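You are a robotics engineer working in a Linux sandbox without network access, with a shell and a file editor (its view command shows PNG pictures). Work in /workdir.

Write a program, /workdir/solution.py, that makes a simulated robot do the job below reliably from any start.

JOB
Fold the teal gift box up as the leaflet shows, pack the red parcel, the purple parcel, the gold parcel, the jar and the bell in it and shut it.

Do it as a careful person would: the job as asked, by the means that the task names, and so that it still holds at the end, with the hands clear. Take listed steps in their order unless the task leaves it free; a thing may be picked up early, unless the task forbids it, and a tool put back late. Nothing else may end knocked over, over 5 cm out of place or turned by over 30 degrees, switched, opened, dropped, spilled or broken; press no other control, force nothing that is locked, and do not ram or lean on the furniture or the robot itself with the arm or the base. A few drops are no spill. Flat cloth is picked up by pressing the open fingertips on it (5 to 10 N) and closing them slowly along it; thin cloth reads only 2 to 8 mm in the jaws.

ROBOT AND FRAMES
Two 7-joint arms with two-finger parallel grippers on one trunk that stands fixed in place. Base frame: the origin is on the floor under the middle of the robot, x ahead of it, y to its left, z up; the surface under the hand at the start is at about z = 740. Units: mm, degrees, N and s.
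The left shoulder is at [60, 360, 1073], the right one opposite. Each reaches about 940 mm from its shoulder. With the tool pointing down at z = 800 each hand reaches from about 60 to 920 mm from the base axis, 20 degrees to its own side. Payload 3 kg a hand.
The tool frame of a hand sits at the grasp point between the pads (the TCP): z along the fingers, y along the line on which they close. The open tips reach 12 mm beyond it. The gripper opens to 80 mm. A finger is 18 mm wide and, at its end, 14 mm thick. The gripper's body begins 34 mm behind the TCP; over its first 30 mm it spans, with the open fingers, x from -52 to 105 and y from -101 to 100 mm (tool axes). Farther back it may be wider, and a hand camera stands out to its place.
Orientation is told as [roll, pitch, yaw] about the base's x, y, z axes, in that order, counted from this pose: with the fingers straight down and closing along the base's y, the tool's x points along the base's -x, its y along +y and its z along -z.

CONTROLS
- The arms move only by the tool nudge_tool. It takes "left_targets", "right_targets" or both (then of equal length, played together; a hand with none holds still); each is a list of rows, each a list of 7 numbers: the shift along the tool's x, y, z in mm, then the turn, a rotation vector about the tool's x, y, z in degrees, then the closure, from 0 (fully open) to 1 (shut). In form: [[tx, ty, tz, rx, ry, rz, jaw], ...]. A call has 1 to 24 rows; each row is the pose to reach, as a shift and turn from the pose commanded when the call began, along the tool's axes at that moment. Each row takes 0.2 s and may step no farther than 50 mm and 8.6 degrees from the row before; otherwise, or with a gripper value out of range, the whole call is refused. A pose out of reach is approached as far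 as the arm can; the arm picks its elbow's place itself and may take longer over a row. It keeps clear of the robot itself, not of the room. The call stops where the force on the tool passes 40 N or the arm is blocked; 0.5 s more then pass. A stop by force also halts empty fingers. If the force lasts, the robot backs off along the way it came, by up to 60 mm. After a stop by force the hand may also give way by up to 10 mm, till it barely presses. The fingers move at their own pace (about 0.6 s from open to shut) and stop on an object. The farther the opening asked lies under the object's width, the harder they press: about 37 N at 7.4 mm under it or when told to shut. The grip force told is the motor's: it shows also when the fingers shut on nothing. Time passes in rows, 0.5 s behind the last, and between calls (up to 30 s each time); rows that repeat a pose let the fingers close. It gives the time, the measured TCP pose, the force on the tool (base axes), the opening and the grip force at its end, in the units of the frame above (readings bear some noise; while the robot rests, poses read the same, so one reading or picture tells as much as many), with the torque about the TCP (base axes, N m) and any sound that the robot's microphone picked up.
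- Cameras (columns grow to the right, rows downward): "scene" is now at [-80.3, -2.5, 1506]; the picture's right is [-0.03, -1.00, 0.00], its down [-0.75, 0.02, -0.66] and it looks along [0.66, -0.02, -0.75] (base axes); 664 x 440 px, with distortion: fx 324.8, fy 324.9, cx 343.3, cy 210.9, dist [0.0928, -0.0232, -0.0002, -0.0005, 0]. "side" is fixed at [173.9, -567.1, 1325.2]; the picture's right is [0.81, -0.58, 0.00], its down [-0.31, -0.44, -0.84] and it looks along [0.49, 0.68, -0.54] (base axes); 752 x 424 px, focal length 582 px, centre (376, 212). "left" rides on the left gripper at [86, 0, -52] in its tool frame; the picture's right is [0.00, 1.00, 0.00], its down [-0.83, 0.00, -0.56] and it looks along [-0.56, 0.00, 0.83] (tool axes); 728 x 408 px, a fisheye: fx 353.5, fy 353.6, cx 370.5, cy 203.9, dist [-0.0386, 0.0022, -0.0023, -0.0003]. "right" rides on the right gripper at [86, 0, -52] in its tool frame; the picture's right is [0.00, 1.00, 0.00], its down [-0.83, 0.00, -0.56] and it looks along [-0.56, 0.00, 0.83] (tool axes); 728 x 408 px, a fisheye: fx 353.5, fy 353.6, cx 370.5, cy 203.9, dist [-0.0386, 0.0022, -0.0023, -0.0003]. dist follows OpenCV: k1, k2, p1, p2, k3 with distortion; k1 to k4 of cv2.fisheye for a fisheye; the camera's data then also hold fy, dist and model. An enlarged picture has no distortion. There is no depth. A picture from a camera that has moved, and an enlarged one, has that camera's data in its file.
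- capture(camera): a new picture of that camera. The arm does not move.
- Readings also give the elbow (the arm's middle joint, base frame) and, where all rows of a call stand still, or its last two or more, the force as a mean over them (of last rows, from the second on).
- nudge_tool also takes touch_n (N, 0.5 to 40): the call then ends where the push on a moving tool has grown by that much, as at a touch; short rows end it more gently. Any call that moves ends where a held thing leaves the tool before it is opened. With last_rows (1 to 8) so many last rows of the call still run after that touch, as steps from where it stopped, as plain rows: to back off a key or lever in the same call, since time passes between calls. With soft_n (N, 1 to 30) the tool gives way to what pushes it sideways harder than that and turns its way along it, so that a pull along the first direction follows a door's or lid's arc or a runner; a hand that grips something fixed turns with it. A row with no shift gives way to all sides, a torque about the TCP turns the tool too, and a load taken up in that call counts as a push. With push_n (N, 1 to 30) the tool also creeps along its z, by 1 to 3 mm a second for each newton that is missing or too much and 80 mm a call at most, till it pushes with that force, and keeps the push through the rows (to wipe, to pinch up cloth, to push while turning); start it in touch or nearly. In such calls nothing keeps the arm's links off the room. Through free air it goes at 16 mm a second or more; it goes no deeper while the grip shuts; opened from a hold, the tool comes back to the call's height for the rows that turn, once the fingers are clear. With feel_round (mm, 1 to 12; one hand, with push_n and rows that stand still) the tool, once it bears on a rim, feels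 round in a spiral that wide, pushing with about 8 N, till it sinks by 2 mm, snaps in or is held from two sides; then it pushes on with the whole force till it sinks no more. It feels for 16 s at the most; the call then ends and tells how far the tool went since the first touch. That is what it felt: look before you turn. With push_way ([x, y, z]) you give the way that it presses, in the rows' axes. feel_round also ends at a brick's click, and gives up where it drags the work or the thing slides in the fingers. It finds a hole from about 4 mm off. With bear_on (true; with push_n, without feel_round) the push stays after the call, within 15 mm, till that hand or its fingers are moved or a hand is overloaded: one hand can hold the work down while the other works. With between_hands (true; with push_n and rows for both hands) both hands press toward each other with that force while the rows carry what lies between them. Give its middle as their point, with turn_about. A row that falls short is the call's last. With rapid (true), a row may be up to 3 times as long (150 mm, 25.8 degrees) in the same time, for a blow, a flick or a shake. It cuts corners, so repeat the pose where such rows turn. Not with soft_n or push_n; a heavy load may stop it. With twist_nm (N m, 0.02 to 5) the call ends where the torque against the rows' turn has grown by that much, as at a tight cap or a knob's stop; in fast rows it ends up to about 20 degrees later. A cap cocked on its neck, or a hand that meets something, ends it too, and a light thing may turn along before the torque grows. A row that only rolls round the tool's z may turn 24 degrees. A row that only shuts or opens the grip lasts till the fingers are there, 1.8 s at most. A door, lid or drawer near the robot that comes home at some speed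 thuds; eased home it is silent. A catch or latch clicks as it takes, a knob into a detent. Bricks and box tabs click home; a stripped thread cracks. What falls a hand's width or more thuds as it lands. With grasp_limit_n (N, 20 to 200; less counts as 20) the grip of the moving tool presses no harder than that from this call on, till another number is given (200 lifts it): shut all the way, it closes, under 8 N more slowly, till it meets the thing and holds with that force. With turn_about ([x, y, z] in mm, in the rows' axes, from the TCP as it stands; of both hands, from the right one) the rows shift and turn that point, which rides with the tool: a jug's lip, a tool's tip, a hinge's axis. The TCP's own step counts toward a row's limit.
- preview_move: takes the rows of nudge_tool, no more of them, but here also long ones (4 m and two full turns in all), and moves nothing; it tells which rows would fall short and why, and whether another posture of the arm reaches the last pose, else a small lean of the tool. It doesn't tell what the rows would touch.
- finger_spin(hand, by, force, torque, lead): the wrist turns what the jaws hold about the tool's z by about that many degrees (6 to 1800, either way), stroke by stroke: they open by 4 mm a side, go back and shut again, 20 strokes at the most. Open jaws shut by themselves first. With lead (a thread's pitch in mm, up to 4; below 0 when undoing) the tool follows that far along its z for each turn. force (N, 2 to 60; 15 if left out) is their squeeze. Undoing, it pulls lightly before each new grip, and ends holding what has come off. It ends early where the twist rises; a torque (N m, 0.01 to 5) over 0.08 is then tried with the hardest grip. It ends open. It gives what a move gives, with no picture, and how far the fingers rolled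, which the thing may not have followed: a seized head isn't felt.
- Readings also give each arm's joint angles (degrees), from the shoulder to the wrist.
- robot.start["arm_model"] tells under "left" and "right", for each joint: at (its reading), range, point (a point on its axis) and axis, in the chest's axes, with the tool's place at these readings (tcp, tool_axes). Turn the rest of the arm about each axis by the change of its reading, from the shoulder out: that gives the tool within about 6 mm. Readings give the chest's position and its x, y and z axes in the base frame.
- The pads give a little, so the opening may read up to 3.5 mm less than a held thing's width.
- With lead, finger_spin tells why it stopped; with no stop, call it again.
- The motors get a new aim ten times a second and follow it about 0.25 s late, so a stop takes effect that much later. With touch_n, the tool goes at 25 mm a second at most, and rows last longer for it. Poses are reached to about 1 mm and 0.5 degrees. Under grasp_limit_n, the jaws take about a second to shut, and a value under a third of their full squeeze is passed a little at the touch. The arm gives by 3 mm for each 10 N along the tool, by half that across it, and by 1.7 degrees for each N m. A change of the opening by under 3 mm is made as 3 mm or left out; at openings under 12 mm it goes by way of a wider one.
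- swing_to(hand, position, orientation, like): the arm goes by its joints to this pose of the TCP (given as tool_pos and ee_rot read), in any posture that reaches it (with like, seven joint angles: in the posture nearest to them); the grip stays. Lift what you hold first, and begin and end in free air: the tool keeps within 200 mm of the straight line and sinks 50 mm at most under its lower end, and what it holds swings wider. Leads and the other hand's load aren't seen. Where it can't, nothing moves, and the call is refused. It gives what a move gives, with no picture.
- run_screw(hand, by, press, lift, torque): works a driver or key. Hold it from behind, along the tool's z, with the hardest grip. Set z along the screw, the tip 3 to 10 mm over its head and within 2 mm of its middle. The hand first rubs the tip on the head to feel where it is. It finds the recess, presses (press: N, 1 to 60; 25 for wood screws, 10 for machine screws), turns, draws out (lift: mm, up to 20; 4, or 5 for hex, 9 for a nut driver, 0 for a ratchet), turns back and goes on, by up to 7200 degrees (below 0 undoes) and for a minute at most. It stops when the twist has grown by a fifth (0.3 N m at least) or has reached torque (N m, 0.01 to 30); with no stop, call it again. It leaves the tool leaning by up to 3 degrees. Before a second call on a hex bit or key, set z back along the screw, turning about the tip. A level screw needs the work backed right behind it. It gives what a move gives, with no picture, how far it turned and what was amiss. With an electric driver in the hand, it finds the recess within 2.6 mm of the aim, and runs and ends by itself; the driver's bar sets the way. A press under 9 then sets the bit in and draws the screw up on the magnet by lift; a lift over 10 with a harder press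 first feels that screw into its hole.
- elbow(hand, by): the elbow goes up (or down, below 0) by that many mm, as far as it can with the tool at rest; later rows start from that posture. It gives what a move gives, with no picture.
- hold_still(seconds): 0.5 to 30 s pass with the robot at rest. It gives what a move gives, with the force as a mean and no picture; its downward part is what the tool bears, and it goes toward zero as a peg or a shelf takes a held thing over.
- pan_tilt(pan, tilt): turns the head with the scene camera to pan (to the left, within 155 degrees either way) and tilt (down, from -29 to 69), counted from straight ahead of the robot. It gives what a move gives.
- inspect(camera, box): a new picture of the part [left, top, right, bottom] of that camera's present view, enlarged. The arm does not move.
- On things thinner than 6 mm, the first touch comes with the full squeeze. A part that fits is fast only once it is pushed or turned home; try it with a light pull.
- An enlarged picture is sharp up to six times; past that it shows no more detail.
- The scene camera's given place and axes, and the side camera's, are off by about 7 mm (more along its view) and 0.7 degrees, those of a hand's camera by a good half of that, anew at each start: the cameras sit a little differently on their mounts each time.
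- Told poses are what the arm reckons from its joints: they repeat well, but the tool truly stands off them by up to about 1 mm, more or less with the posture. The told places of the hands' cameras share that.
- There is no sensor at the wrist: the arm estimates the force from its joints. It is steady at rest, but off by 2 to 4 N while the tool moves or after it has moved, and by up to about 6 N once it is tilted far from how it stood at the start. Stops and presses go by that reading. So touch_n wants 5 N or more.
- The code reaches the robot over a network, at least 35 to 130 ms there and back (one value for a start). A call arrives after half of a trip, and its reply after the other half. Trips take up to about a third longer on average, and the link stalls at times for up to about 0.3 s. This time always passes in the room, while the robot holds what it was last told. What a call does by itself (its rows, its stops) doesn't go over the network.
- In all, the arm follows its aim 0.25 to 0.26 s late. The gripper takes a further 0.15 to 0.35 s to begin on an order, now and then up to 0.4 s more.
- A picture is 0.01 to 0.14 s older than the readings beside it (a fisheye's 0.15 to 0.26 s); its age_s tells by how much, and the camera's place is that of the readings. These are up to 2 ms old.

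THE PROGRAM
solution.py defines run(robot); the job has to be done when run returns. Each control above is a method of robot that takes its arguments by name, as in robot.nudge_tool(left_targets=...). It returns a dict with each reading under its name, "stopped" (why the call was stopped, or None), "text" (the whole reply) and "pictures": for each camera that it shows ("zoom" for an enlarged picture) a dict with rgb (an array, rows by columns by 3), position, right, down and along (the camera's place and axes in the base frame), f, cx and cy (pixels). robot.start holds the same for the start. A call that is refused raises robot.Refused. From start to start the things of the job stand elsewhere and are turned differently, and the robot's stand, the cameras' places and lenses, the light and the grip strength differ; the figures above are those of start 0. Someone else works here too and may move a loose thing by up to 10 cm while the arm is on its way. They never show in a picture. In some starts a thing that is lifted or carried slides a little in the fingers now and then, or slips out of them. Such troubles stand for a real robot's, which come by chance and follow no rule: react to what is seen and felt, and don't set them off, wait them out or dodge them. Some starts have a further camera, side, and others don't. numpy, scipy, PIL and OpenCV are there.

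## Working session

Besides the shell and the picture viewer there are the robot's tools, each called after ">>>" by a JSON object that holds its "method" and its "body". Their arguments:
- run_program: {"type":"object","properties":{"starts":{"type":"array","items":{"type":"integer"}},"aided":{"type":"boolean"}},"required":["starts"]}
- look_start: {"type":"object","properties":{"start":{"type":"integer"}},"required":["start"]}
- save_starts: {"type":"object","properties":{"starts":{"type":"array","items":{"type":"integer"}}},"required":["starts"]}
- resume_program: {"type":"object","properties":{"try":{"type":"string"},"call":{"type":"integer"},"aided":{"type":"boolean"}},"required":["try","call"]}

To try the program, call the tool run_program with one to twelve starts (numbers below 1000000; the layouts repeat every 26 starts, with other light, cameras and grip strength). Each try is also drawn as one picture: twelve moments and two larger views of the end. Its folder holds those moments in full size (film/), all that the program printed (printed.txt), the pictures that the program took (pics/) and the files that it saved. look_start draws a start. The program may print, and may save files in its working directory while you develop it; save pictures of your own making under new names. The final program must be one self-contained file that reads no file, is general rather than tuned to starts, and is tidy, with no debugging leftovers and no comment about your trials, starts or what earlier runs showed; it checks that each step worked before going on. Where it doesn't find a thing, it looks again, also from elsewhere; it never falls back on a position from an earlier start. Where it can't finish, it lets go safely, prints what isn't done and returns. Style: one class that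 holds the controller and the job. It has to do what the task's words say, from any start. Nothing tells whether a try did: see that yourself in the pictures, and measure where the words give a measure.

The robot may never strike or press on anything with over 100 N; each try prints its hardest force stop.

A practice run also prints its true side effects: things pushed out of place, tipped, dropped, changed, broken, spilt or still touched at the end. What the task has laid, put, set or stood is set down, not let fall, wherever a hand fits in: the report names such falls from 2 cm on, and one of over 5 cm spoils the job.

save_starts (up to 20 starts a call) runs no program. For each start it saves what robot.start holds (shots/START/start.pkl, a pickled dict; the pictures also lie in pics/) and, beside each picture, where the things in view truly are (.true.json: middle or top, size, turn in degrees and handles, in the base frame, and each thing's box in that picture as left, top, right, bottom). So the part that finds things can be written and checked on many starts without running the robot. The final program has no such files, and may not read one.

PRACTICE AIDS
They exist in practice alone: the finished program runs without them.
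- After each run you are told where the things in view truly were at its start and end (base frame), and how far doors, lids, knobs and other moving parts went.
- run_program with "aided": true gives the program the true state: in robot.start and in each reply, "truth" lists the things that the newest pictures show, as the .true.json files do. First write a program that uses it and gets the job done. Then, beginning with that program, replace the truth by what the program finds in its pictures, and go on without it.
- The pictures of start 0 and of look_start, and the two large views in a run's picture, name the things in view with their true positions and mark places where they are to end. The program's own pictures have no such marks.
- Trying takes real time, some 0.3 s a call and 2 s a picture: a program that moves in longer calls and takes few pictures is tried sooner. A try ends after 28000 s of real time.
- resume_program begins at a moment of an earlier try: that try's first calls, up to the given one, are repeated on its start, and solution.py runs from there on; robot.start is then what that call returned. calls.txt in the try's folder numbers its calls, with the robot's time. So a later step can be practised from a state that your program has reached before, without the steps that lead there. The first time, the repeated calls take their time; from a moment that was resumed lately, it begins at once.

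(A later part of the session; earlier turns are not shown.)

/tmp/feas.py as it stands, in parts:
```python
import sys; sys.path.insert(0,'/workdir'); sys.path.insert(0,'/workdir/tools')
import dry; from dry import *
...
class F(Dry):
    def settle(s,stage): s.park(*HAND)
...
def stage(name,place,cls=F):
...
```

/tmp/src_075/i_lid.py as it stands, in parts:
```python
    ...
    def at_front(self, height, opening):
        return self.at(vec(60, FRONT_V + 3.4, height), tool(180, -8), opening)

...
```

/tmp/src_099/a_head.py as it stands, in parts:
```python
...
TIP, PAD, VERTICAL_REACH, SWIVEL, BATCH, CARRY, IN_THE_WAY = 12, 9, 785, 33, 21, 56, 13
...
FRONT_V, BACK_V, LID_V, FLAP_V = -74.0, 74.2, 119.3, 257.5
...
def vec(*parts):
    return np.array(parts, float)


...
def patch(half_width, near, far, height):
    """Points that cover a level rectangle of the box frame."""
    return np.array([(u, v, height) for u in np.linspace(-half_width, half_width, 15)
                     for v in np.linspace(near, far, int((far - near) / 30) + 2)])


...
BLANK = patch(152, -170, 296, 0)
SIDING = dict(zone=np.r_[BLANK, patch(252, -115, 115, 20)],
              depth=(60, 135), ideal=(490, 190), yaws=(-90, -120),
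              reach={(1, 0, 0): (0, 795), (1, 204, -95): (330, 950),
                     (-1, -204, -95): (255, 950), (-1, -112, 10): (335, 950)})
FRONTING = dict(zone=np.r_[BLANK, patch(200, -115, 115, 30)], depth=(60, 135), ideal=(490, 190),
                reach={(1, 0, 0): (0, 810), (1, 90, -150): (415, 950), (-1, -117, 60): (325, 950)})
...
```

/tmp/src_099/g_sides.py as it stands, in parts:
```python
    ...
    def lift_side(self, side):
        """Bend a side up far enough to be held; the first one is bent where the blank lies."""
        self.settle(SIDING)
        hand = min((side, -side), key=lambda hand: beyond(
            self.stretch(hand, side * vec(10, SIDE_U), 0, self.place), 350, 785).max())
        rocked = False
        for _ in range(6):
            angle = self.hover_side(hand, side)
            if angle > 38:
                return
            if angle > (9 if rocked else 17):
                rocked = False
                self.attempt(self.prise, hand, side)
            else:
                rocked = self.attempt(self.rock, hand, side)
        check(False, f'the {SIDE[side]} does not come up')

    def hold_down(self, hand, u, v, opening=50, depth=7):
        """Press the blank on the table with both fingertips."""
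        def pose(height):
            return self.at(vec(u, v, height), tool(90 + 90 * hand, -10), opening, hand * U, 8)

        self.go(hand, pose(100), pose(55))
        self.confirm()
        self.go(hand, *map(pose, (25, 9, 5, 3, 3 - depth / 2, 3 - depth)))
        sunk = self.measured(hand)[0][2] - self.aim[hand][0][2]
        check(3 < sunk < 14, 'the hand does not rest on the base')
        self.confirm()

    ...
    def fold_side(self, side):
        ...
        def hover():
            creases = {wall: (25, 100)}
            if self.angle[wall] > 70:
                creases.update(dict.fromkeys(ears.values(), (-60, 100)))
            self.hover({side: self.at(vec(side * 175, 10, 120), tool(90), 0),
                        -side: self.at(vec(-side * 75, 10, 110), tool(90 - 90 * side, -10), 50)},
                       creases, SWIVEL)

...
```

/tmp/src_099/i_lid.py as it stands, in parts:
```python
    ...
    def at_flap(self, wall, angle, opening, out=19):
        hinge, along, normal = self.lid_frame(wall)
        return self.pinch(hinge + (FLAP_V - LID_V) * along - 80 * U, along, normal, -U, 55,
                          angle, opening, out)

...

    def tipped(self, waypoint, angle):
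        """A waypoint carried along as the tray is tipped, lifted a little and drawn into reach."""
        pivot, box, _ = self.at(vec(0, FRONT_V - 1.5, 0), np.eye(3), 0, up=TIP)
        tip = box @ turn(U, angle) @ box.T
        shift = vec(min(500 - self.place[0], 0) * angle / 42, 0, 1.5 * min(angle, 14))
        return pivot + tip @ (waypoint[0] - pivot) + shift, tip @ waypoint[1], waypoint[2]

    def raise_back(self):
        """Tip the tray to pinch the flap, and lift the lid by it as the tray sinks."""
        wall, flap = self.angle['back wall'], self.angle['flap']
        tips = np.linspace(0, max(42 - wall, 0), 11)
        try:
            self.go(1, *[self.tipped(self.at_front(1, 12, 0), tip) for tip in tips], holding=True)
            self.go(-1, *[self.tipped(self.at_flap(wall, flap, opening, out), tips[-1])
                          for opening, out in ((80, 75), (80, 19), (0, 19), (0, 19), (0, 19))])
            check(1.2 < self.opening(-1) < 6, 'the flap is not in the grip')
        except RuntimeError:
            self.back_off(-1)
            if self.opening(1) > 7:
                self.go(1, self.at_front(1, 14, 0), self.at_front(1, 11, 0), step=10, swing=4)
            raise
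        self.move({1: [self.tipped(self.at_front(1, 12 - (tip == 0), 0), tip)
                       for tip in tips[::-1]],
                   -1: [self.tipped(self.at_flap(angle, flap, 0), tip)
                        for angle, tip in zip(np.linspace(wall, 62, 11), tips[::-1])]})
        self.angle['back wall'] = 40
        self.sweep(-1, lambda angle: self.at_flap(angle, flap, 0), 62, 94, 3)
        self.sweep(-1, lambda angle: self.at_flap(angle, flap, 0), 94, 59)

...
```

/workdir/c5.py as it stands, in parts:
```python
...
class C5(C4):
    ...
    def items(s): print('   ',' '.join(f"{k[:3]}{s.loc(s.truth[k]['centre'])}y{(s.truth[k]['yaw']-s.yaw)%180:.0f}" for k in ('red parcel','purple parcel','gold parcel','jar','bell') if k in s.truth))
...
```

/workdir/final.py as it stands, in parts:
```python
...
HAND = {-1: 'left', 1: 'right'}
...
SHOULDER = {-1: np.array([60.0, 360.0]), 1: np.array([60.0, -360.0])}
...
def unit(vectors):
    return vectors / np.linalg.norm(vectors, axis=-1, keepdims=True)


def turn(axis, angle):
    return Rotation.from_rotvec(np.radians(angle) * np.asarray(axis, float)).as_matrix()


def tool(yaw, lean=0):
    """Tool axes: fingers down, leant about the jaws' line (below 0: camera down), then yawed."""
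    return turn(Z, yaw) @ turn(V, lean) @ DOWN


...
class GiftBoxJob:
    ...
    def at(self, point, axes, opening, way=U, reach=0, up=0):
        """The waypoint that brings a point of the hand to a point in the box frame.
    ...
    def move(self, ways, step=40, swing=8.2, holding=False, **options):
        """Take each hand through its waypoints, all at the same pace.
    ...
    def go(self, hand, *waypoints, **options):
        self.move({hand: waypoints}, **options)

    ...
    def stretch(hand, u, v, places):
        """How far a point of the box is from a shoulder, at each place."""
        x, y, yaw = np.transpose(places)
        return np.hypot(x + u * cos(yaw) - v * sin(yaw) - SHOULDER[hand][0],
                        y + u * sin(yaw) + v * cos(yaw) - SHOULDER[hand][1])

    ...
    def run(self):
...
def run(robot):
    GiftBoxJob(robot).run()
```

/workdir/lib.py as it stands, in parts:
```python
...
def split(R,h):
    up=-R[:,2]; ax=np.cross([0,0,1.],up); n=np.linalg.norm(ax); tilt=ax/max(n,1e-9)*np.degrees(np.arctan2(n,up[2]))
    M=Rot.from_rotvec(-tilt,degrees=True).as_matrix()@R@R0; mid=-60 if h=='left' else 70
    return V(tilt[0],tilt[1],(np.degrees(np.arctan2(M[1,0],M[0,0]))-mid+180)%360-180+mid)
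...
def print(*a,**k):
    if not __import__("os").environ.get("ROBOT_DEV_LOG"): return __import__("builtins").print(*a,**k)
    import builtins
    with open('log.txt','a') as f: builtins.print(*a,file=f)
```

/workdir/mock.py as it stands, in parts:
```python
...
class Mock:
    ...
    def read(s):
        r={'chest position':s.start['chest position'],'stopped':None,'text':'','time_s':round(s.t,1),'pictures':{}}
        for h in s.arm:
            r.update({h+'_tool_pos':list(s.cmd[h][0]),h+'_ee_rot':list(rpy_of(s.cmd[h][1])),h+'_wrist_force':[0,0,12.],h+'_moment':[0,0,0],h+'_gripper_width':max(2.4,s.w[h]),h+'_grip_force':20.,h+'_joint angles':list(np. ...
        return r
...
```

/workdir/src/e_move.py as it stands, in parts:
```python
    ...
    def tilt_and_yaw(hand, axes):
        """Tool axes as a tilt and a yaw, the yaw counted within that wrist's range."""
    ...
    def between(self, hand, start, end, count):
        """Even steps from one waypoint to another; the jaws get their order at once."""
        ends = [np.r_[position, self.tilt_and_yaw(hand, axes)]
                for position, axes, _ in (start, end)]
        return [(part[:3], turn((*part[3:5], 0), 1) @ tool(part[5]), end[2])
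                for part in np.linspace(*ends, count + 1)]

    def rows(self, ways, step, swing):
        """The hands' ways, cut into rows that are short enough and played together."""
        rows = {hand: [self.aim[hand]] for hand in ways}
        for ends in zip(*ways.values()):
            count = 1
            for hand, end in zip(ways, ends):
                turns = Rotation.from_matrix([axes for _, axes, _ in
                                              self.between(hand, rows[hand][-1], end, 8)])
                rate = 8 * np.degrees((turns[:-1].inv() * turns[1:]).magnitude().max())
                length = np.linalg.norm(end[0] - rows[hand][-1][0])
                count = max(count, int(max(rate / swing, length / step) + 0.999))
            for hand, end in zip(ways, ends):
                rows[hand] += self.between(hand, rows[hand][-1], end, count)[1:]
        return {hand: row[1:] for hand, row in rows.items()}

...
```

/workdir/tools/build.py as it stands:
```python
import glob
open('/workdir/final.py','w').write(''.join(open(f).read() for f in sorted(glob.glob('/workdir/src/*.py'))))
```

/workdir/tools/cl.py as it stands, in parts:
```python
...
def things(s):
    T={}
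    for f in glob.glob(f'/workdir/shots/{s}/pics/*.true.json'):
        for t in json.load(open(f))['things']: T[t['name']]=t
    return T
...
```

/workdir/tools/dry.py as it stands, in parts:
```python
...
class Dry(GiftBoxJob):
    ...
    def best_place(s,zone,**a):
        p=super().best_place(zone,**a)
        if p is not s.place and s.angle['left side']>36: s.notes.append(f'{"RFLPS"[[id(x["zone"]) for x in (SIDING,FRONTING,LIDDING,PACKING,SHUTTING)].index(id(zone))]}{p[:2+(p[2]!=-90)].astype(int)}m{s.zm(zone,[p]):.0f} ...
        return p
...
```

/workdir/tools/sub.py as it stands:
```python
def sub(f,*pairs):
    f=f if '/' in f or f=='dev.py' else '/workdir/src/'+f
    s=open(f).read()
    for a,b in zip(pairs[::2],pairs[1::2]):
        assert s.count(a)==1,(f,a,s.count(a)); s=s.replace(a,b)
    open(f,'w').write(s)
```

```bash
cd /workdir; python - <<'E'
import sys; sys.path.insert(0,'/workdir/tools')
from sub import sub
sub('e_move.py','''        """Even steps from one waypoint to another; the jaws get their order at once."""
        ends = [np.r_[position, self.tilt_and_yaw(hand, axes)]
                for position, axes, _ in (start, end)]
        return [(part[:3], turn((*part[3:5], 0), 1) @ tool(part[5]), end[2])
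                for part in np.linspace(*ends, count + 1)]
''','''        """Even steps from one waypoint to another, round the arm's own shoulder.

        The jaws get their order at once.
        """
        parts = np.linspace(*[np.r_[position, self.tilt_and_yaw(hand, axes)]
                              for position, axes, _ in (start, end)], count + 1)
        ways = parts[:, :2] - SHOULDER[hand]
        radii = np.linalg.norm(ways, axis=1, keepdims=True)
        parts[:, :2] += unit(ways) * np.maximum(np.linspace(*np.minimum(radii[[0, -1]], 420),
                                                            count + 1) - radii, 0)
        return [(part[:3], turn((*part[3:5], 0), 1) @ tool(part[5]), end[2]) for part in parts]
''')
E
python tools/build.py; export OMP_NUM_THREADS=1 OPENBLAS_NUM_THREADS=1; python /tmp/feas.py "[('front',(312,y,-90)) for y in (105,125,145,165)]+[('lid',(x,y,-90)) for x in (317,360,400,440) for y in (130,170,210,250)]+[('side1',(312,y,-90)) for y in (80,125)]"
```

```text
multiprocessing.pool.RemoteTraceback: 
"""
Traceback (most recent call last):
  File "/tmp/feas.py", line 26, in job
    def job(a): return stage(*a)
                       ~~~~~^^^^
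  File "/tmp/feas.py", line 13, in stage
    if name=='front': j.fold_front()
                      ~~~~~~~~~~~~^^
  File "/workdir/final.py", line 1153, in fold_front
    self.hover({1: self.at(vec(90, -150, 130), tool(180, -14), 80),
    ~~~~~~~~~~^^^^^^^^^^^^^^^^^^^^^^^^^^^^^^^^^^^^^^^^^^^^^^^^^^^^^
  File "/workdir/final.py", line 733, in hover
    self.station(ways, swivel)
    ~~~~~~~~~~~~^^^^^^^^^^^^^^
  File "/workdir/final.py", line 727, in station
    self.move({hand: [waypoint] * 2 for hand, waypoint in ways.items()})
    ~~~~~~~~~^^^^^^^^^^^^^^^^^^^^^^^^^^^^^^^^^^^^^^^^^^^^^^^^^^^^^^^^^^^
  File "/workdir/final.py", line 569, in move
    self.nudge(batch, **options)
    ~~~~~~~~~~^^^^^^^^^^^^^^^^^^
  File "/workdir/tools/dry.py", line 56, in nudge
    super().nudge(rows,**k)
    ~~~~~~~~~~~~~^^^^^^^^^^
  File "/workdir/final.py", line 554, in nudge
    self.state = self.robot.nudge_tool(**targets, **options)
                 ~~~~~~~~~~~~~~~~~~~~~^^^^^^^^^^^^^^^^^^^^^^
  File "/workdir/tools/dry.py", line 15, in nudge_tool
    assert np.linalg.norm(np.array(x[:3])-p)<50 and np.degrees((r.inv()*q).magnitude())<8.6,(s.tag,x); p=np.array(x[:3]); r=q
           ^^^^^^^^^^^^^^^^^^^^^^^^^^^^^^^^^^^^^^^^^^^^^^^^^^^^^^^^^^^^^^^^^^^^^^^^^^^^^^^^
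AssertionError: ('fold_front', [32.61033782598224, 294.3604877773922, 79.2265653104414, -6.285346510137085, -2.4349562102625777, -42.305399177220046, 0.0])
"""

The above exception was the direct cause of the following exception:

Traceback (most recent call last):
  File "/tmp/feas.py", line 33, in <module>
    scan(eval(sys.argv[1]))
    ~~~~^^^^^^^^^^^^^^^^^^^
  File "/tmp/feas.py", line 31, in scan
    for o in p.imap(job,jobs): print(o,flush=True)
             ~~~~~~^^^^^^^^^^
AssertionError: ('fold_front', [32.61033782598224, 294.3604877773922, 79.2265653104414, -6.285346510137085, -2.4349562102625777, -42.305399177220046, 0.0])
```

```bash
cd /workdir; python - <<'E'
import sys; sys.path.insert(0,'/workdir/tools')
from sub import sub
sub('e_move.py','''                turns = Rotation.from_matrix([axes for _, axes, _ in
                                              self.between(hand, rows[hand][-1], end, 8)])
                rate = 8 * np.degrees((turns[:-1].inv() * turns[1:]).magnitude().max())
                length = np.linalg.norm(end[0] - rows[hand][-1][0])
                count = max(count, int(max(rate / swing, length / step) + 0.999))
''','''                positions, axes, _ = zip(*self.between(hand, rows[hand][-1], end, 8))
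                turns = Rotation.from_matrix(axes)
                angle = 8 * np.degrees((turns[:-1].inv() * turns[1:]).magnitude().max())
                length = 8 * np.linalg.norm(np.diff(positions, axis=0), axis=1).max()
                count = max(count, int(max(angle / swing, length / step) + 0.999))
''')
E
python tools/build.py; export OMP_NUM_THREADS=1 OPENBLAS_NUM_THREADS=1; python /tmp/feas.py "[('front',(312,y,-90)) for y in (105,125,145,165)]+[('lid',(x,y,-90)) for x in (317,360,400,440) for y in (130,170,210,250)]+[('side1',(312,y,-90)) for y in (80,125)]"
```

```text
front (312, 105, -90) 
front (312, 125, -90) 
front (312, 145, -90) 
front (312, 165, -90) 
lid (317, 130, -90) fold_lid[rj1:0 dq54] fold_wing[err128 lj5:0 dq34]
lid (317, 170, -90) fold_lid[err86 rj1:0 dq43] fold_wing[err152 lj5:0 dq84]
lid (317, 210, -90) fold_lid[lj4:4 dq34] fold_wing[lj5:0 dq44]
lid (317, 250, -90) fold_lid[dq29] fold_wing[lj5:0 dq49]
lid (360, 130, -90) fold_lid[dq36] fold_wing[dq46]
lid (360, 170, -90) fold_wing[dq46]
lid (360, 210, -90) fold_wing[dq47]
lid (360, 250, -90) fold_lid[dq38] fold_wing[dq37]
lid (400, 130, -90) fold_lid[dq36] fold_wing[dq35]
lid (400, 170, -90) fold_lid[dq28] fold_wing[dq37]
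lid (400, 210, -90) fold_lid[dq32] fold_wing[dq33]
lid (400, 250, -90) fold_wing[dq30]
lid (440, 130, -90) fold_lid[dq29] fold_wing[dq30]
lid (440, 170, -90) fold_wing[dq35]
lid (440, 210, -90) fold_wing[dq34]
lid (440, 250, -90) 
side1 (312, 80, -90) fold_side[lj4:4]
side1 (312, 125, -90) fold_side[lj4:0 dq37]
```

```bash
cd /workdir; cat > /tmp/det.py <<'E'
exec(open('/tmp/feas.py').read().split("if __name__")[0])
np.set_printoptions(precision=0,suppress=True,linewidth=200)
class V_(F):
    def nudge(s,rows,**k):
        super().nudge(rows,**k); l=s.robot.log[-1]
        f=[f for f in inspect.stack(0) if f.function in dry.STEPS][0]
        print(f.function,f.lineno,l[1:],*[f"{HAND[h][0]}{np.round((s.aim[h][0]-vec(*s.place[:2],740))@turn(Z,s.place[2]))} q{np.degrees(s.robot.q[HAND[h]])}" for h in rows])
    def set_elbow(s,h,*a):
        super().set_elbow(h,*a); print('  elbow',h,a,np.degrees(s.robot.q[HAND[h]]))
print(stage(sys.argv[1],eval(sys.argv[2]),V_))
E
export OMP_NUM_THREADS=1 OPENBLAS_NUM_THREADS=1; python /tmp/det.py lid "(317,130,-90)" | cut -c1-170
```

```text
settle 5 (258, 0, (27, 'rj4'), 5) l[-410.  163.  310.] q[ -0. -15. -22. 137.  -7.  57. -18.] r[670. 163. 310.] q[-11. -14. -12. 138.  -4.  57. -20.]
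  elbow -1 () [-23. -14.  -0. 138.  -0.  57. -23.]
  elbow 1 () [-23. -14.   0. 138.  -0.  57. -23.]
fold_lid 1247 (461, 0, (23, 'lj4'), 9) l[-250.  150.  252.] q[-22. -19.  20. 151.   8.  48.  51.]
  elbow -1 () [ -3. -18.  -0. 151.  -0.  47.  57.]
take_tray 846 (226, 0, (18, 'rj4'), 10) r[ 89. -60. 130.] q[ 23.   5.  40. 152.   1.  17. -25.]
take_tray 846 (210, 0, (25, 'rj4'), 10) r[ 62. -71. 122.] q[ 26.  10.  38. 149.  -9.  16. -19.]
  elbow 1 (0,) [ 67.   8.  -0. 149.  11.  17. -33.]
take_tray 847 (219, 0, (26, 'rj4'), 5) r[ 62. -71.  67.] q[ 65.  17.   3. 147.  15.   8. -37.]
take_tray 849 (240, 0, (28, 'rj4'), 4) r[ 62. -71.  24.] q[ 63.  25.   5. 145.  17.   3. -39.]
raise_back 1203 (227, 0, (17, 'rj1'), 12) r[ 62. -88.  42.] q[147.  55. -52. 149.  26.  -5. -11.]
raise_back 1204 (232, 0, (24, 'lj7'), 6) l[-90. 190. 262.] q[ -1.  13.  -3. 123.  53.  94.  90.]
raise_back 1212 (178, 0, (17, 'rj1'), 13) r[ 62. -71.  23.] q[ 61.  26.   6. 145.  13.   2. -36.] l[-90. 172. 186.] q[  1.  12.  -2. 134.  58.  75.  66.]
raise_back 1217 (128, 0, (8, 'lj4'), 7) l[-90.  60. 210.] q[  3. -19.  -0. 166.  73.  59.  35.]
raise_back 1218 (136, 0, (15, 'lj4'), 7) l[-90. 182. 181.] q[  1.  15.  -2. 131.  57.  77.  69.]
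fold_lid 1252 (116, 0, (13, 'lj4'), 11) l[-90. 143. 164.] q[ -0.   7.  -2. 161. 120.  77. -69.]
fold_lid 1253 (121, 0, (13, 'lj4'), 10) l[-90. 155. 181.] q[  3.  -2.   1. 155.  96.  53.  -5.]
fold_lid 1254 (162, 0, (23, 'lj4'), 6) l[-90. 185. 164.] q[  3.   6.   1. 147.  88.  54.   8.]
fold_lid 1255 (163, 0, (1, 'rj4'), 7) r[224.  -2. 181.] q[ 54. -19.  -5. 173.  19.   7. -30.]
  elbow 1 () [ 54. -19.  -5. 173.  19.   7. -30.]
fold_wing 1234 (212, 0, (5, 'rj4'), 27) r[145. 168. 109.] q[ 139.  -61. -116.  129.   44.   31.  -94.]
fold_wing 1238 (146, 128, (0, 'rj1'), 19) r[114. 147. 128.] q[ 164.  -30. -110.  137.   91.  -33.  -58.]
fold_wing 1239 (145, 102, (0, 'rj1'), 11) r[133. 151. 124.] q[ 157.  -48. -110.  142.   46.  -31.  -49.]
fold_lid 1259 (156, 0, (21, 'lj4'), 6) l[-230.  150.  262.] q[ -6. -19.   6. 150.   2.  49. -32.]
  elbow -1 () [ -6. -19.   6. 150.   2.  49. -32.]
fold_wing 1234 (215, 0, (25, 'lj4'), 10) l[-145.  168.  109.] q[  -5.   29.   -7.  128.   62.   87. -118.]
fold_wing 1238 (77, 0, (0, 'lj5'), 34) l[-114.  147.  128.] q[  76.   19.  -50.  137.  164.   -9. -132.]
fold_wing 1239 (87, 0, (3, 'lj5'), 19) l[-122.  147.  127.] q[  31.    6.   -8.  146.  135.    1. -118.]
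fold_lid 1263 (104, 0, (3, 'lj4'), 54) l[-250.  100.  282.] q[ -2. -31.  -1. 157.  -1.  54. -72.]
fold_lid 1265 (254, 0, (6, 'rj1'), 8) r[165. 129. 148.] q[ 146.  -40. -101.  148.   53.  -22.  -48.]
fold_lid 1267 (227, 0, (0, 'rj1'), 17) r[150. -40. 182.] q[ 164.   36. -102.  151.   49.   49.  -28.]
  elbow 1 (0,) [ 57. -10.   0. 155.  -0.  35.   7.]
lid (317, 130, -90) fold_lid[rj1:0 dq54] fold_wing[err128 lj5:0 dq34]
```

```bash
cd /workdir; python - <<'E'
import sys; sys.path.insert(0,'/workdir/tools')
from sub import sub
sub('a_head.py','''SIDING = dict(zone=np.r_[BLANK, patch(252, -115, 115, 20)],
              depth=(60, 135), ideal=(490, 190), yaws=(-90, -120),
              reach={(1, 0, 0): (0, 795), (1, 204, -95): (330, 950),
                     (-1, -204, -95): (255, 950), (-1, -112, 10): (335, 950)})
''','''SIDING = {1: dict(zone=np.r_[BLANK, patch(252, -115, 115, 20)], depth=(60, 135), ideal=(490, 190),
                  reach={(1, 0, 0): (0, 795), (1, 204, -95): (290, 950),
                         (-1, -62, 16): (330, 950)}),
          -1: dict(zone=np.r_[BLANK, patch(202, -115, 115, 20) - 50 * U],
                   depth=(60, 135), ideal=(490, 190), yaws=(-90, -120),
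                   reach={(1, 0, 0): (0, 795), (-1, -204, -95): (265, 950),
                          (1, 62, 16): (330, 950)})}
''')
sub('g_sides.py','''        self.settle(SIDING)
        hand = min''','''        self.settle(SIDING[side])
        hand = min''','''        self.settle(SIDING)
        hover()''','''        self.settle(SIDING[side])
        hover()''','''    def hold_down(self, hand, u, v, opening=50, depth=7):
        """Press the blank on the table with both fingertips."""
        def pose(height):
            return self.at(vec(u, v, height), tool(90 + 90 * hand, -10), opening, hand * U, 8)
''','''    def holding(self, hand, u, v):
        """Tool axes for holding the blank down: leant out of the way, if the shoulder leaves room."""
        lean = np.interp(self.stretch(hand, u, v, self.place), (330, 380), (0, -10))
        return tool(90 + 90 * hand, lean)

    def hold_down(self, hand, u, v, opening=50, depth=7):
        """Press the blank on the table with both fingertips."""
        def pose(height):
            return self.at(vec(u, v, height), self.holding(hand, u, v), opening, hand * U, 8)
''','''                        -side: self.at(vec(-side * 75, 10, 110), tool(90 - 90 * side, -10), 50)},
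                       creases, SWIVEL)''','''                        -side: self.at(vec(-side * 75, 10, 110), axes, 50)}, creases, SWIVEL)''',
'''            self.hover({side: self.at(vec(side * 175''','''            axes = self.holding(-side, -side * 62, 16)
            self.hover({side: self.at(vec(side * 175''')
sub('i_lid.py','''    def tipped(self, waypoint, angle):
        """A waypoint carried along as the tray is tipped, lifted a little and drawn into reach."""
        pivot, box, _ = self.at(vec(0, FRONT_V - 1.5, 0), np.eye(3), 0, up=TIP)
        tip = box @ turn(U, angle) @ box.T
        shift = vec(min(500 - self.place[0], 0) * angle / 42, 0, 1.5 * min(angle, 14))
        return pivot + tip @ (waypoint[0] - pivot) + shift, tip @ waypoint[1], waypoint[2]

    def raise_back(self):
        """Tip the tray to pinch the flap, and lift the lid by it as the tray sinks."""
        wall, flap = self.angle['back wall'], self.angle['flap']
        tips = np.linspace(0, max(42 - wall, 0), 11)
        try:
            self.go(1, *[self.tipped(self.at_front(1, 12, 0), tip) for tip in tips], holding=True)
            self.go(-1, *[self.tipped(self.at_flap(wall, flap, opening, out), tips[-1])
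''','''    def raise_back(self):
        """Tip the tray to pinch the flap, and lift the lid by it as the tray sinks.

        The tipped tray is drawn into easy reach. If it was too near, it comes down farther out,
        for which the raised lid leaves room.
        """
        def tipped(waypoint, angle):
            pivot, box, _ = self.at(vec(0, FRONT_V - 1.5, 0), np.eye(3), 0, up=TIP)
            tip = box @ turn(U, angle) @ box.T
            shift = vec(draw * angle / 42, 0, 1.5 * min(angle, 14))
            return pivot + tip @ (waypoint[0] - pivot) + shift, tip @ waypoint[1], waypoint[2]

        wall, flap = self.angle['back wall'], self.angle['flap']
        tips = np.linspace(0, max(42 - wall, 0), 11)
        draw = min(np.clip(self.place[0], 410, 500) - self.place[0], 60)
        try:
            self.go(1, *[tipped(self.at_front(1, 12, 0), tip) for tip in tips], holding=True)
            self.go(-1, *[tipped(self.at_flap(wall, flap, opening, out), tips[-1])
''','''        self.move({1: [self.tipped(self.at_front(1, 12 - (tip == 0), 0), tip)
                       for tip in tips[::-1]],
                   -1: [self.tipped(self.at_flap(angle, flap, 0), tip)
''','''        self.place, draw = self.place + vec(max(draw, 0), 0, 0), min(draw, 0)
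        self.move({1: [tipped(self.at_front(1, 12 - (tip == 0), 0), tip) for tip in tips[::-1]],
                   -1: [tipped(self.at_flap(angle, flap, 0), tip)
''')
E
sed -i 's/for x in (SIDING,FRONTING/for x in (SIDING[1],SIDING[-1],FRONTING/; s/"RFLPS"/"RrFLPS"/' tools/dry.py
python tools/build.py; export OMP_NUM_THREADS=1 OPENBLAS_NUM_THREADS=1; python /tmp/feas.py "[('lid',(317,y,-90)) for y in (130,170,210)]+[('side1',(312,y,-90)) for y in (80,100,125)]+[('front',(312,y,-90)) for y in (105,125,145,165)]"; python tools/dry.py 13
```

```text
lid (317, 130, -90) fold_lid[dq36] fold_wing[dq47]
lid (317, 170, -90) fold_wing[dq39]
lid (317, 210, -90) fold_wing[dq39]
side1 (312, 80, -90) push_side[gap0]
side1 (312, 100, -90) fold_side[lj4:4] push_side[gap-1]
side1 (312, 125, -90) fold_side[lj4:1 dq34] push_side[gap0]
front (312, 105, -90) 
front (312, 125, -90) 
front (312, 145, -90) 
front (312, 165, -90) 
13 t783 sw40 edge 208 R[317 112]m-22 r>red [ 748 -204] R[317 112]m8 path m6 R[317 112]m8 r[ 287  208 -120]m-9 r>jar[400 -96] r[ 287  208 -120]m11 path m27 F[317 168]m16 path m19 L[317 184]m16 l>gold[292 -84] settle[err129 rj5:0] hover_side[rj7:0] pick[leaflet5] drag[err74 rj5:0 dq81] push_side[gap0 dq33] fold_ear[gap-3 dq33 jar-9] fold_wing[dq45 leaflet-2]
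```

```bash
cd /workdir; export OMP_NUM_THREADS=1 OPENBLAS_NUM_THREADS=1; cat src/d_table.py | sed -n 1,200p; cat > /tmp/p13.py <<'E'
import sys; sys.path.insert(0,'/workdir'); sys.path.insert(0,'/workdir/tools')
import dry; from dry import *
final.print=lambda *a:None
np.set_printoptions(precision=0,suppress=True,linewidth=200)
class D(Dry):
    def survey(s):
        super().survey(); print(s.edge,s.table_end,{k:v for k,v in s.things.items()})
    def path_to(s,g,h,sd):
        p=super().path_to(g,h,sd); print('path',h,sd,s.place,g); return p
    def nudge(s,rows,**k):
        super().nudge(rows,**k); l=s.robot.log[-1]
        f=[f for f in inspect.stack(0) if f.function in dry.STEPS][0]
        if l[1]<3 or l[2]>1 or l[3][0]<3 or l[4]>36: print(f.function,f.lineno,l[1:],*[f"{HAND[h][0]}{np.round((s.aim[h][0]-vec(*s.place[:2],740))@turn(Z,s.place[2]))} q{np.degrees(s.robot.q[HAND[h]])}" for h in rows])
j=D(int(sys.argv[1])); j.run(); print(j.notes,dict(j.clear))
E
python /tmp/p13.py 13
```

```text
    # ------------------------------------------------------------------ seeing the table

    def survey(self):
        """From the overview: the table's front edge, its right end and what stands in the way."""
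        xs, ys = GRID[:, 0, 0], GRID[0, :, 1]
        colour = self.sample(self.overview, self.overview['colour'], GRID)
        warmth = np.log((colour[..., 0] + 8) / (colour[..., 2] + 8))
        light = colour.mean(-1)
        near = abs(ys - self.place[1]) < 330
        beside = (abs(xs - self.place[0]) < 150)[:, None] & near & (warmth > 0.1)
        warmth -= np.median(warmth[beside])
        light /= np.median(light[beside])
        wood = (warmth > -0.18) & (light > 0.8)
        lower_rim = xs[(wood[:, near].mean(1) > 0.3).argmax()] - CELL / 2
        eye = self.camera(self.overview)[0]
        self.edge = lower_rim + (lower_rim - eye[0]) * TABLE_THICKNESS / (eye[2] - TABLE)
        top = abs(xs - self.edge - 250) < 240
        grey = (np.median(warmth[top], 0) < -0.18) | (np.median(light[top], 0) < 0.4)
        self.table_end = ys[grey & (ys < self.place[1] - 300)].max(initial=ys[0])
        leftmost = max(panel[:, 1].max() for panel in self.panels(self.place))
        other = (warmth < -0.15) | (light < 0.5)
        taken = other[abs(xs - self.edge - 170) < 150].sum(0) * CELL > 16
        free = ys[taken & (ys > leftmost + 25)].min(initial=leftmost + 165) - 15
        self.things['left side'] = vec(self.edge, free + 500, 0), vec(900, 500, 60), 0
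        paper = (warmth < -0.2) & (light > 0.8) & (self.sample(
            self.overview, self.overview['teal'], GRID)[..., 1] < 0.2)
        paper &= (abs(xs - self.edge - 450) < 150)[:, None] & (ys > self.table_end + 30)
        paper = cv2.morphologyEx(np.uint8(paper), cv2.MORPH_OPEN, np.ones((3, 3), np.uint8))
        labels = cv2.connectedComponents(paper)[1]
        ahead = labels[:, near][paper[:, near] > 0]
        if ahead.size:
            sheet = np.float32(GRID[labels == np.bincount(ahead).argmax(), :2])
            hull = cv2.approxPolyDP(cv2.convexHull(sheet), 6, True)[:, 0]
            start, end = min(zip(hull, np.roll(hull, -1, 0)), key=lambda e: e[1][1] - e[0][1])
            yaw = np.degrees(np.arctan2(end[0] - start[0], start[1] - end[1]))
            middle = (start + end) / 2 + 200 * vec(cos(yaw), sin(yaw))
            half = vec(203, np.linalg.norm(end - start) / 2 + 5, 270)
            self.things['leaflet'] = vec(*middle, yaw), half, LEAFLET_SLOPE

    def gap(self, name, points):
        """How far each point keeps from a thing that stands on the table."""
        place, half, slope = self.things[name]
        local = (points - vec(*place[:2], TABLE)) @ turn(Z, place[2])
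        local[..., 0] -= slope * local[..., 2]
        return (abs(local) - half).max(-1)

    def clearance(self, points, but=()):
        return np.min([self.gap(name, points) for name in self.things if name not in but], 0)

    @staticmethod
    def likeness(view, name):
        """For each pixel, 1 where it has a present's colour, 0 on a glint and -1 elsewhere."""
        hue, hue_range, least = PRESENTS[name][1]
        image = cv2.GaussianBlur(view['colour'], (0, 0), 0.7)
        tone, saturation, _ = np.moveaxis(cv2.cvtColor(image + 3, cv2.COLOR_RGB2HSV), -1, 0)
        off = abs((tone - hue + 180) % 360 - 180)
        match = np.minimum((saturation - least) * 12, (hue_range - off) / 4)
        return np.where((image.max(-1) > 240) & (match < 0), 0, np.clip(match, -1, 1))

    @staticmethod
    def body(name, place, lift=0):
        return PRESENTS[name][0] @ turn(Z, place[2]).T + vec(*place[:2], TABLE + lift)

    def match_present(self, name, view, gain, guesses, lift=0):
        """Where a present covers the most of its colour, and the share of it that is seen."""
        distance = np.linalg.norm(vec(*guesses[0][:2], TABLE) - view['position'])
        soft = cv2.GaussianBlur(gain, (0, 0), 2 * view['f'] / distance)

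        def score(place):
            return self.cover(view, soft, [self.body(name, place, lift)])

        place = self.climb(score, self.climb(score, max(guesses, key=score), (8, 8, 12)), (2, 2, 3))
        seen, full = (self.cover(view, image, [self.body(name, place, lift)])
                      for image in (gain > 0, np.ones_like(gain)))
        return place, seen / max(full, 1)

    def search_present(self, name, view, region):
        """The likeliest place of a present in a region of the table, or None."""
        gain = self.likeness(view, name)
        if name == 'bell' and 'gold parcel' in self.things:
            hull = self.project(view, self.body('gold parcel', self.things['gold parcel'][0], 2))
            cv2.fillConvexPoly(gain, cv2.convexHull(np.int32(hull)), -1)
        size = int(PRESENTS[name][0][:, 0].max() * 1.6 / CELL) | 1
        plan = cv2.blur(np.maximum(self.sample(view, gain, GRID + 20 * Z), 0), (size, size))
        x, y, _ = GRID[np.unravel_index((plan * region).argmax(), plan.shape)]
        place, share = self.match_present(name, view, gain,
                                          [vec(x, y, yaw) for yaw in range(0, 180, 15)])
        return place if share > 0.4 else None

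    def note_present(self, name, place):
        self.things[name] = place, abs(PRESENTS[name][0]).max(0), 0

207.66842231354187 -276.0 {'left side': (array([ 208., 1001.,    0.]), array([900., 500.,  60.]), 0), 'leaflet': (array([834., 136.,  -1.]), array([203., 215., 270.]), 0.35)}
path 1 -1.0 [394. 174.  19.] [318. 112. -90.]
path 1 1.0 [318.  97. -90.] [318. 112. -90.]
push_side 1016 (0, 0, (12, 'rj7'), 1) r[ 98. -20.  24.] q[ -5.  43.  53. 138. -71.  35. 107.]
path 1 1.0 [318. 117. -90.] [ 288.  208. -120.]
drag 839 (197, 0, (0, 'rj7'), 13) r[122.  -0.  37.] q[ 47.  27.  20. 136. -26.  20. 119.]
drag 840 (190, 0, (0, 'rj7'), 6) r[122.  -0. 112.] q[ 39.  15.  29. 139. -16.  29. 111.]
fold_ear 1036 (-3, 0, (10, 'lj4'), 1) l[-115.  -38.   34.] q[-114.  -18.  134.  161.   11.   37.  -23.]
hover_side 957 (196, 0, (0, 'rj7'), 12) r[135.  -0. 117.] q[ 19.  17.  48. 141. -26.  30. 119.]
drag 830 (191, 6, (0, 'rj7'), 6) r[118.   0.  67.] q[ -10.   80.   79.  131.  -90.   75. -209.]
drag 832 (193, 4, (0, 'rj7'), 5) r[118.   0.  26.] q[  -6.   75.   71.  129.  -90.   66. -209.]
drag 833 (197, 3, (0, 'rj7'), 1) r[122.  -0.  40.] q[  -8.   76.   74.  130.  -90.   69. -209.]
path 1 1.0 [ 288.  208. -120.] [318. 168. -90.]
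drag 839 (205, 74, (0, 'rj5'), 81) r[122.  -0.  37.] q[  66.   42.  -13.  104. -164.  -33. -136.]
drag 840 (279, 36, (0, 'rj5'), 6) r[122.  -0. 112.] q[  70.   31.  -16.  112. -164.  -33. -137.]
settle 868 (266, 120, (0, 'rj5'), 13) l[-372.  162.  310.] q[-23. -14.  -0. 138.  -0.  57. -23.] r[675. 153. 306.] q[  62.    9.  -84.  129. -164.  -33. -209.]
settle 868 (503, 129, (0, 'rj5'), 13) l[-372.  162.  310.] q[-23. -14.  -0. 138.  -0.  57. -23.] r[708. 162. 310.] q[  49.   10.  -74.  126. -164.  -33. -209.]
fold_wing 1251 (96, 0, (26, 'rj6'), 45) r[133. 151. 124.] q[ 30.  29.  17. 116. 110.   4. -90.]
['R[317 112]m-22', 'r>red [ 748 -204]', 'R[317 112]m8', 'path m6', 'R[317 112]m8', 'r[ 287  208 -120]m-9', 'r>jar[400 -96]', 'r[ 287  208 -120]m11', 'path m27', 'F[317 168]m16', 'path m19', 'L[317 184]m16', 'l>gold[292 -84]'] {'settle': (24, 'leaflet'), 'hover_side': (53, 'gold'), 'rock': (26, 'gold'), 'prise': (25, 'gold'), 'hover_present': (17, 'leaflet'), 'pick': (5, 'leaflet'), 'set_aside': (14, 'leaflet'), 'drag': (28, 'gold'), 'fold_side': (86, 'left'), 'hold_down': (115, 'jar'), 'push_side': (35, 'left'), 'fold_ear': (-9, 'jar'), 'fold_front': (102, 'left'), 'raise_front': (116, 'jar'), 'roll_front': (127, 'jar'), 'lock_front': (133, 'jar'), 'take_tray': (101, 'jar'), 'slide': (121, 'jar'), 'fold_lid': (28, 'leaflet'), 'raise_back': (8, 'leaflet'), 'fold_wing': (-2, 'leaflet'), 'put': (9, 'leaflet'), 'pack': (74, 'jar'), 'lid_is_shut': (104, 'left'), 'tip_lid': (30, 'leaflet'), 'enter_wings': (69, 'left'), 'tuck_flap': (36, 'leaflet'), 'run': (204, 'leaflet')}
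```

```bash
cd /workdir; ls; ls src tools; wc -l src/*.py final.py; awk 'length>100' final.py
```

```text
__pycache__
arm.py
c2.py
c3.py
c4.py
c5.py
c6.py
can.py
dev.py
f
final.py
fold.py
lib.py
m
mock.py
p
pics
prim.py
q
runs
shots
solution.py
src
start0
tools
trace.pkl
view
src:
a_head.py
b_init.py
c_see.py
d_table.py
e_move.py
f_find.py
f_place.py
g_sides.py
h_front.py
i_lid.py
j_pack.py
k_shut.py
z_run.py

tools:
build.py
cl.py
cl2.py
clear.py
dry.py
dry1.py
edge.json
ortho.py
rp.py
scan.py
scan1.py
sub.py
summ.py
tr.py
   150 src/a_head.py
    25 src/b_init.py
   214 src/c_see.py
    92 src/d_table.py
   183 src/e_move.py
   100 src/f_find.py
   123 src/f_place.py
   184 src/g_sides.py
   100 src/h_front.py
   111 src/i_lid.py
   244 src/j_pack.py
   135 src/k_shut.py
    25 src/z_run.py
  1686 final.py
  3372 total
        """Tool axes for holding the blank down: leant out of the way, if the shoulder leaves room."""
```

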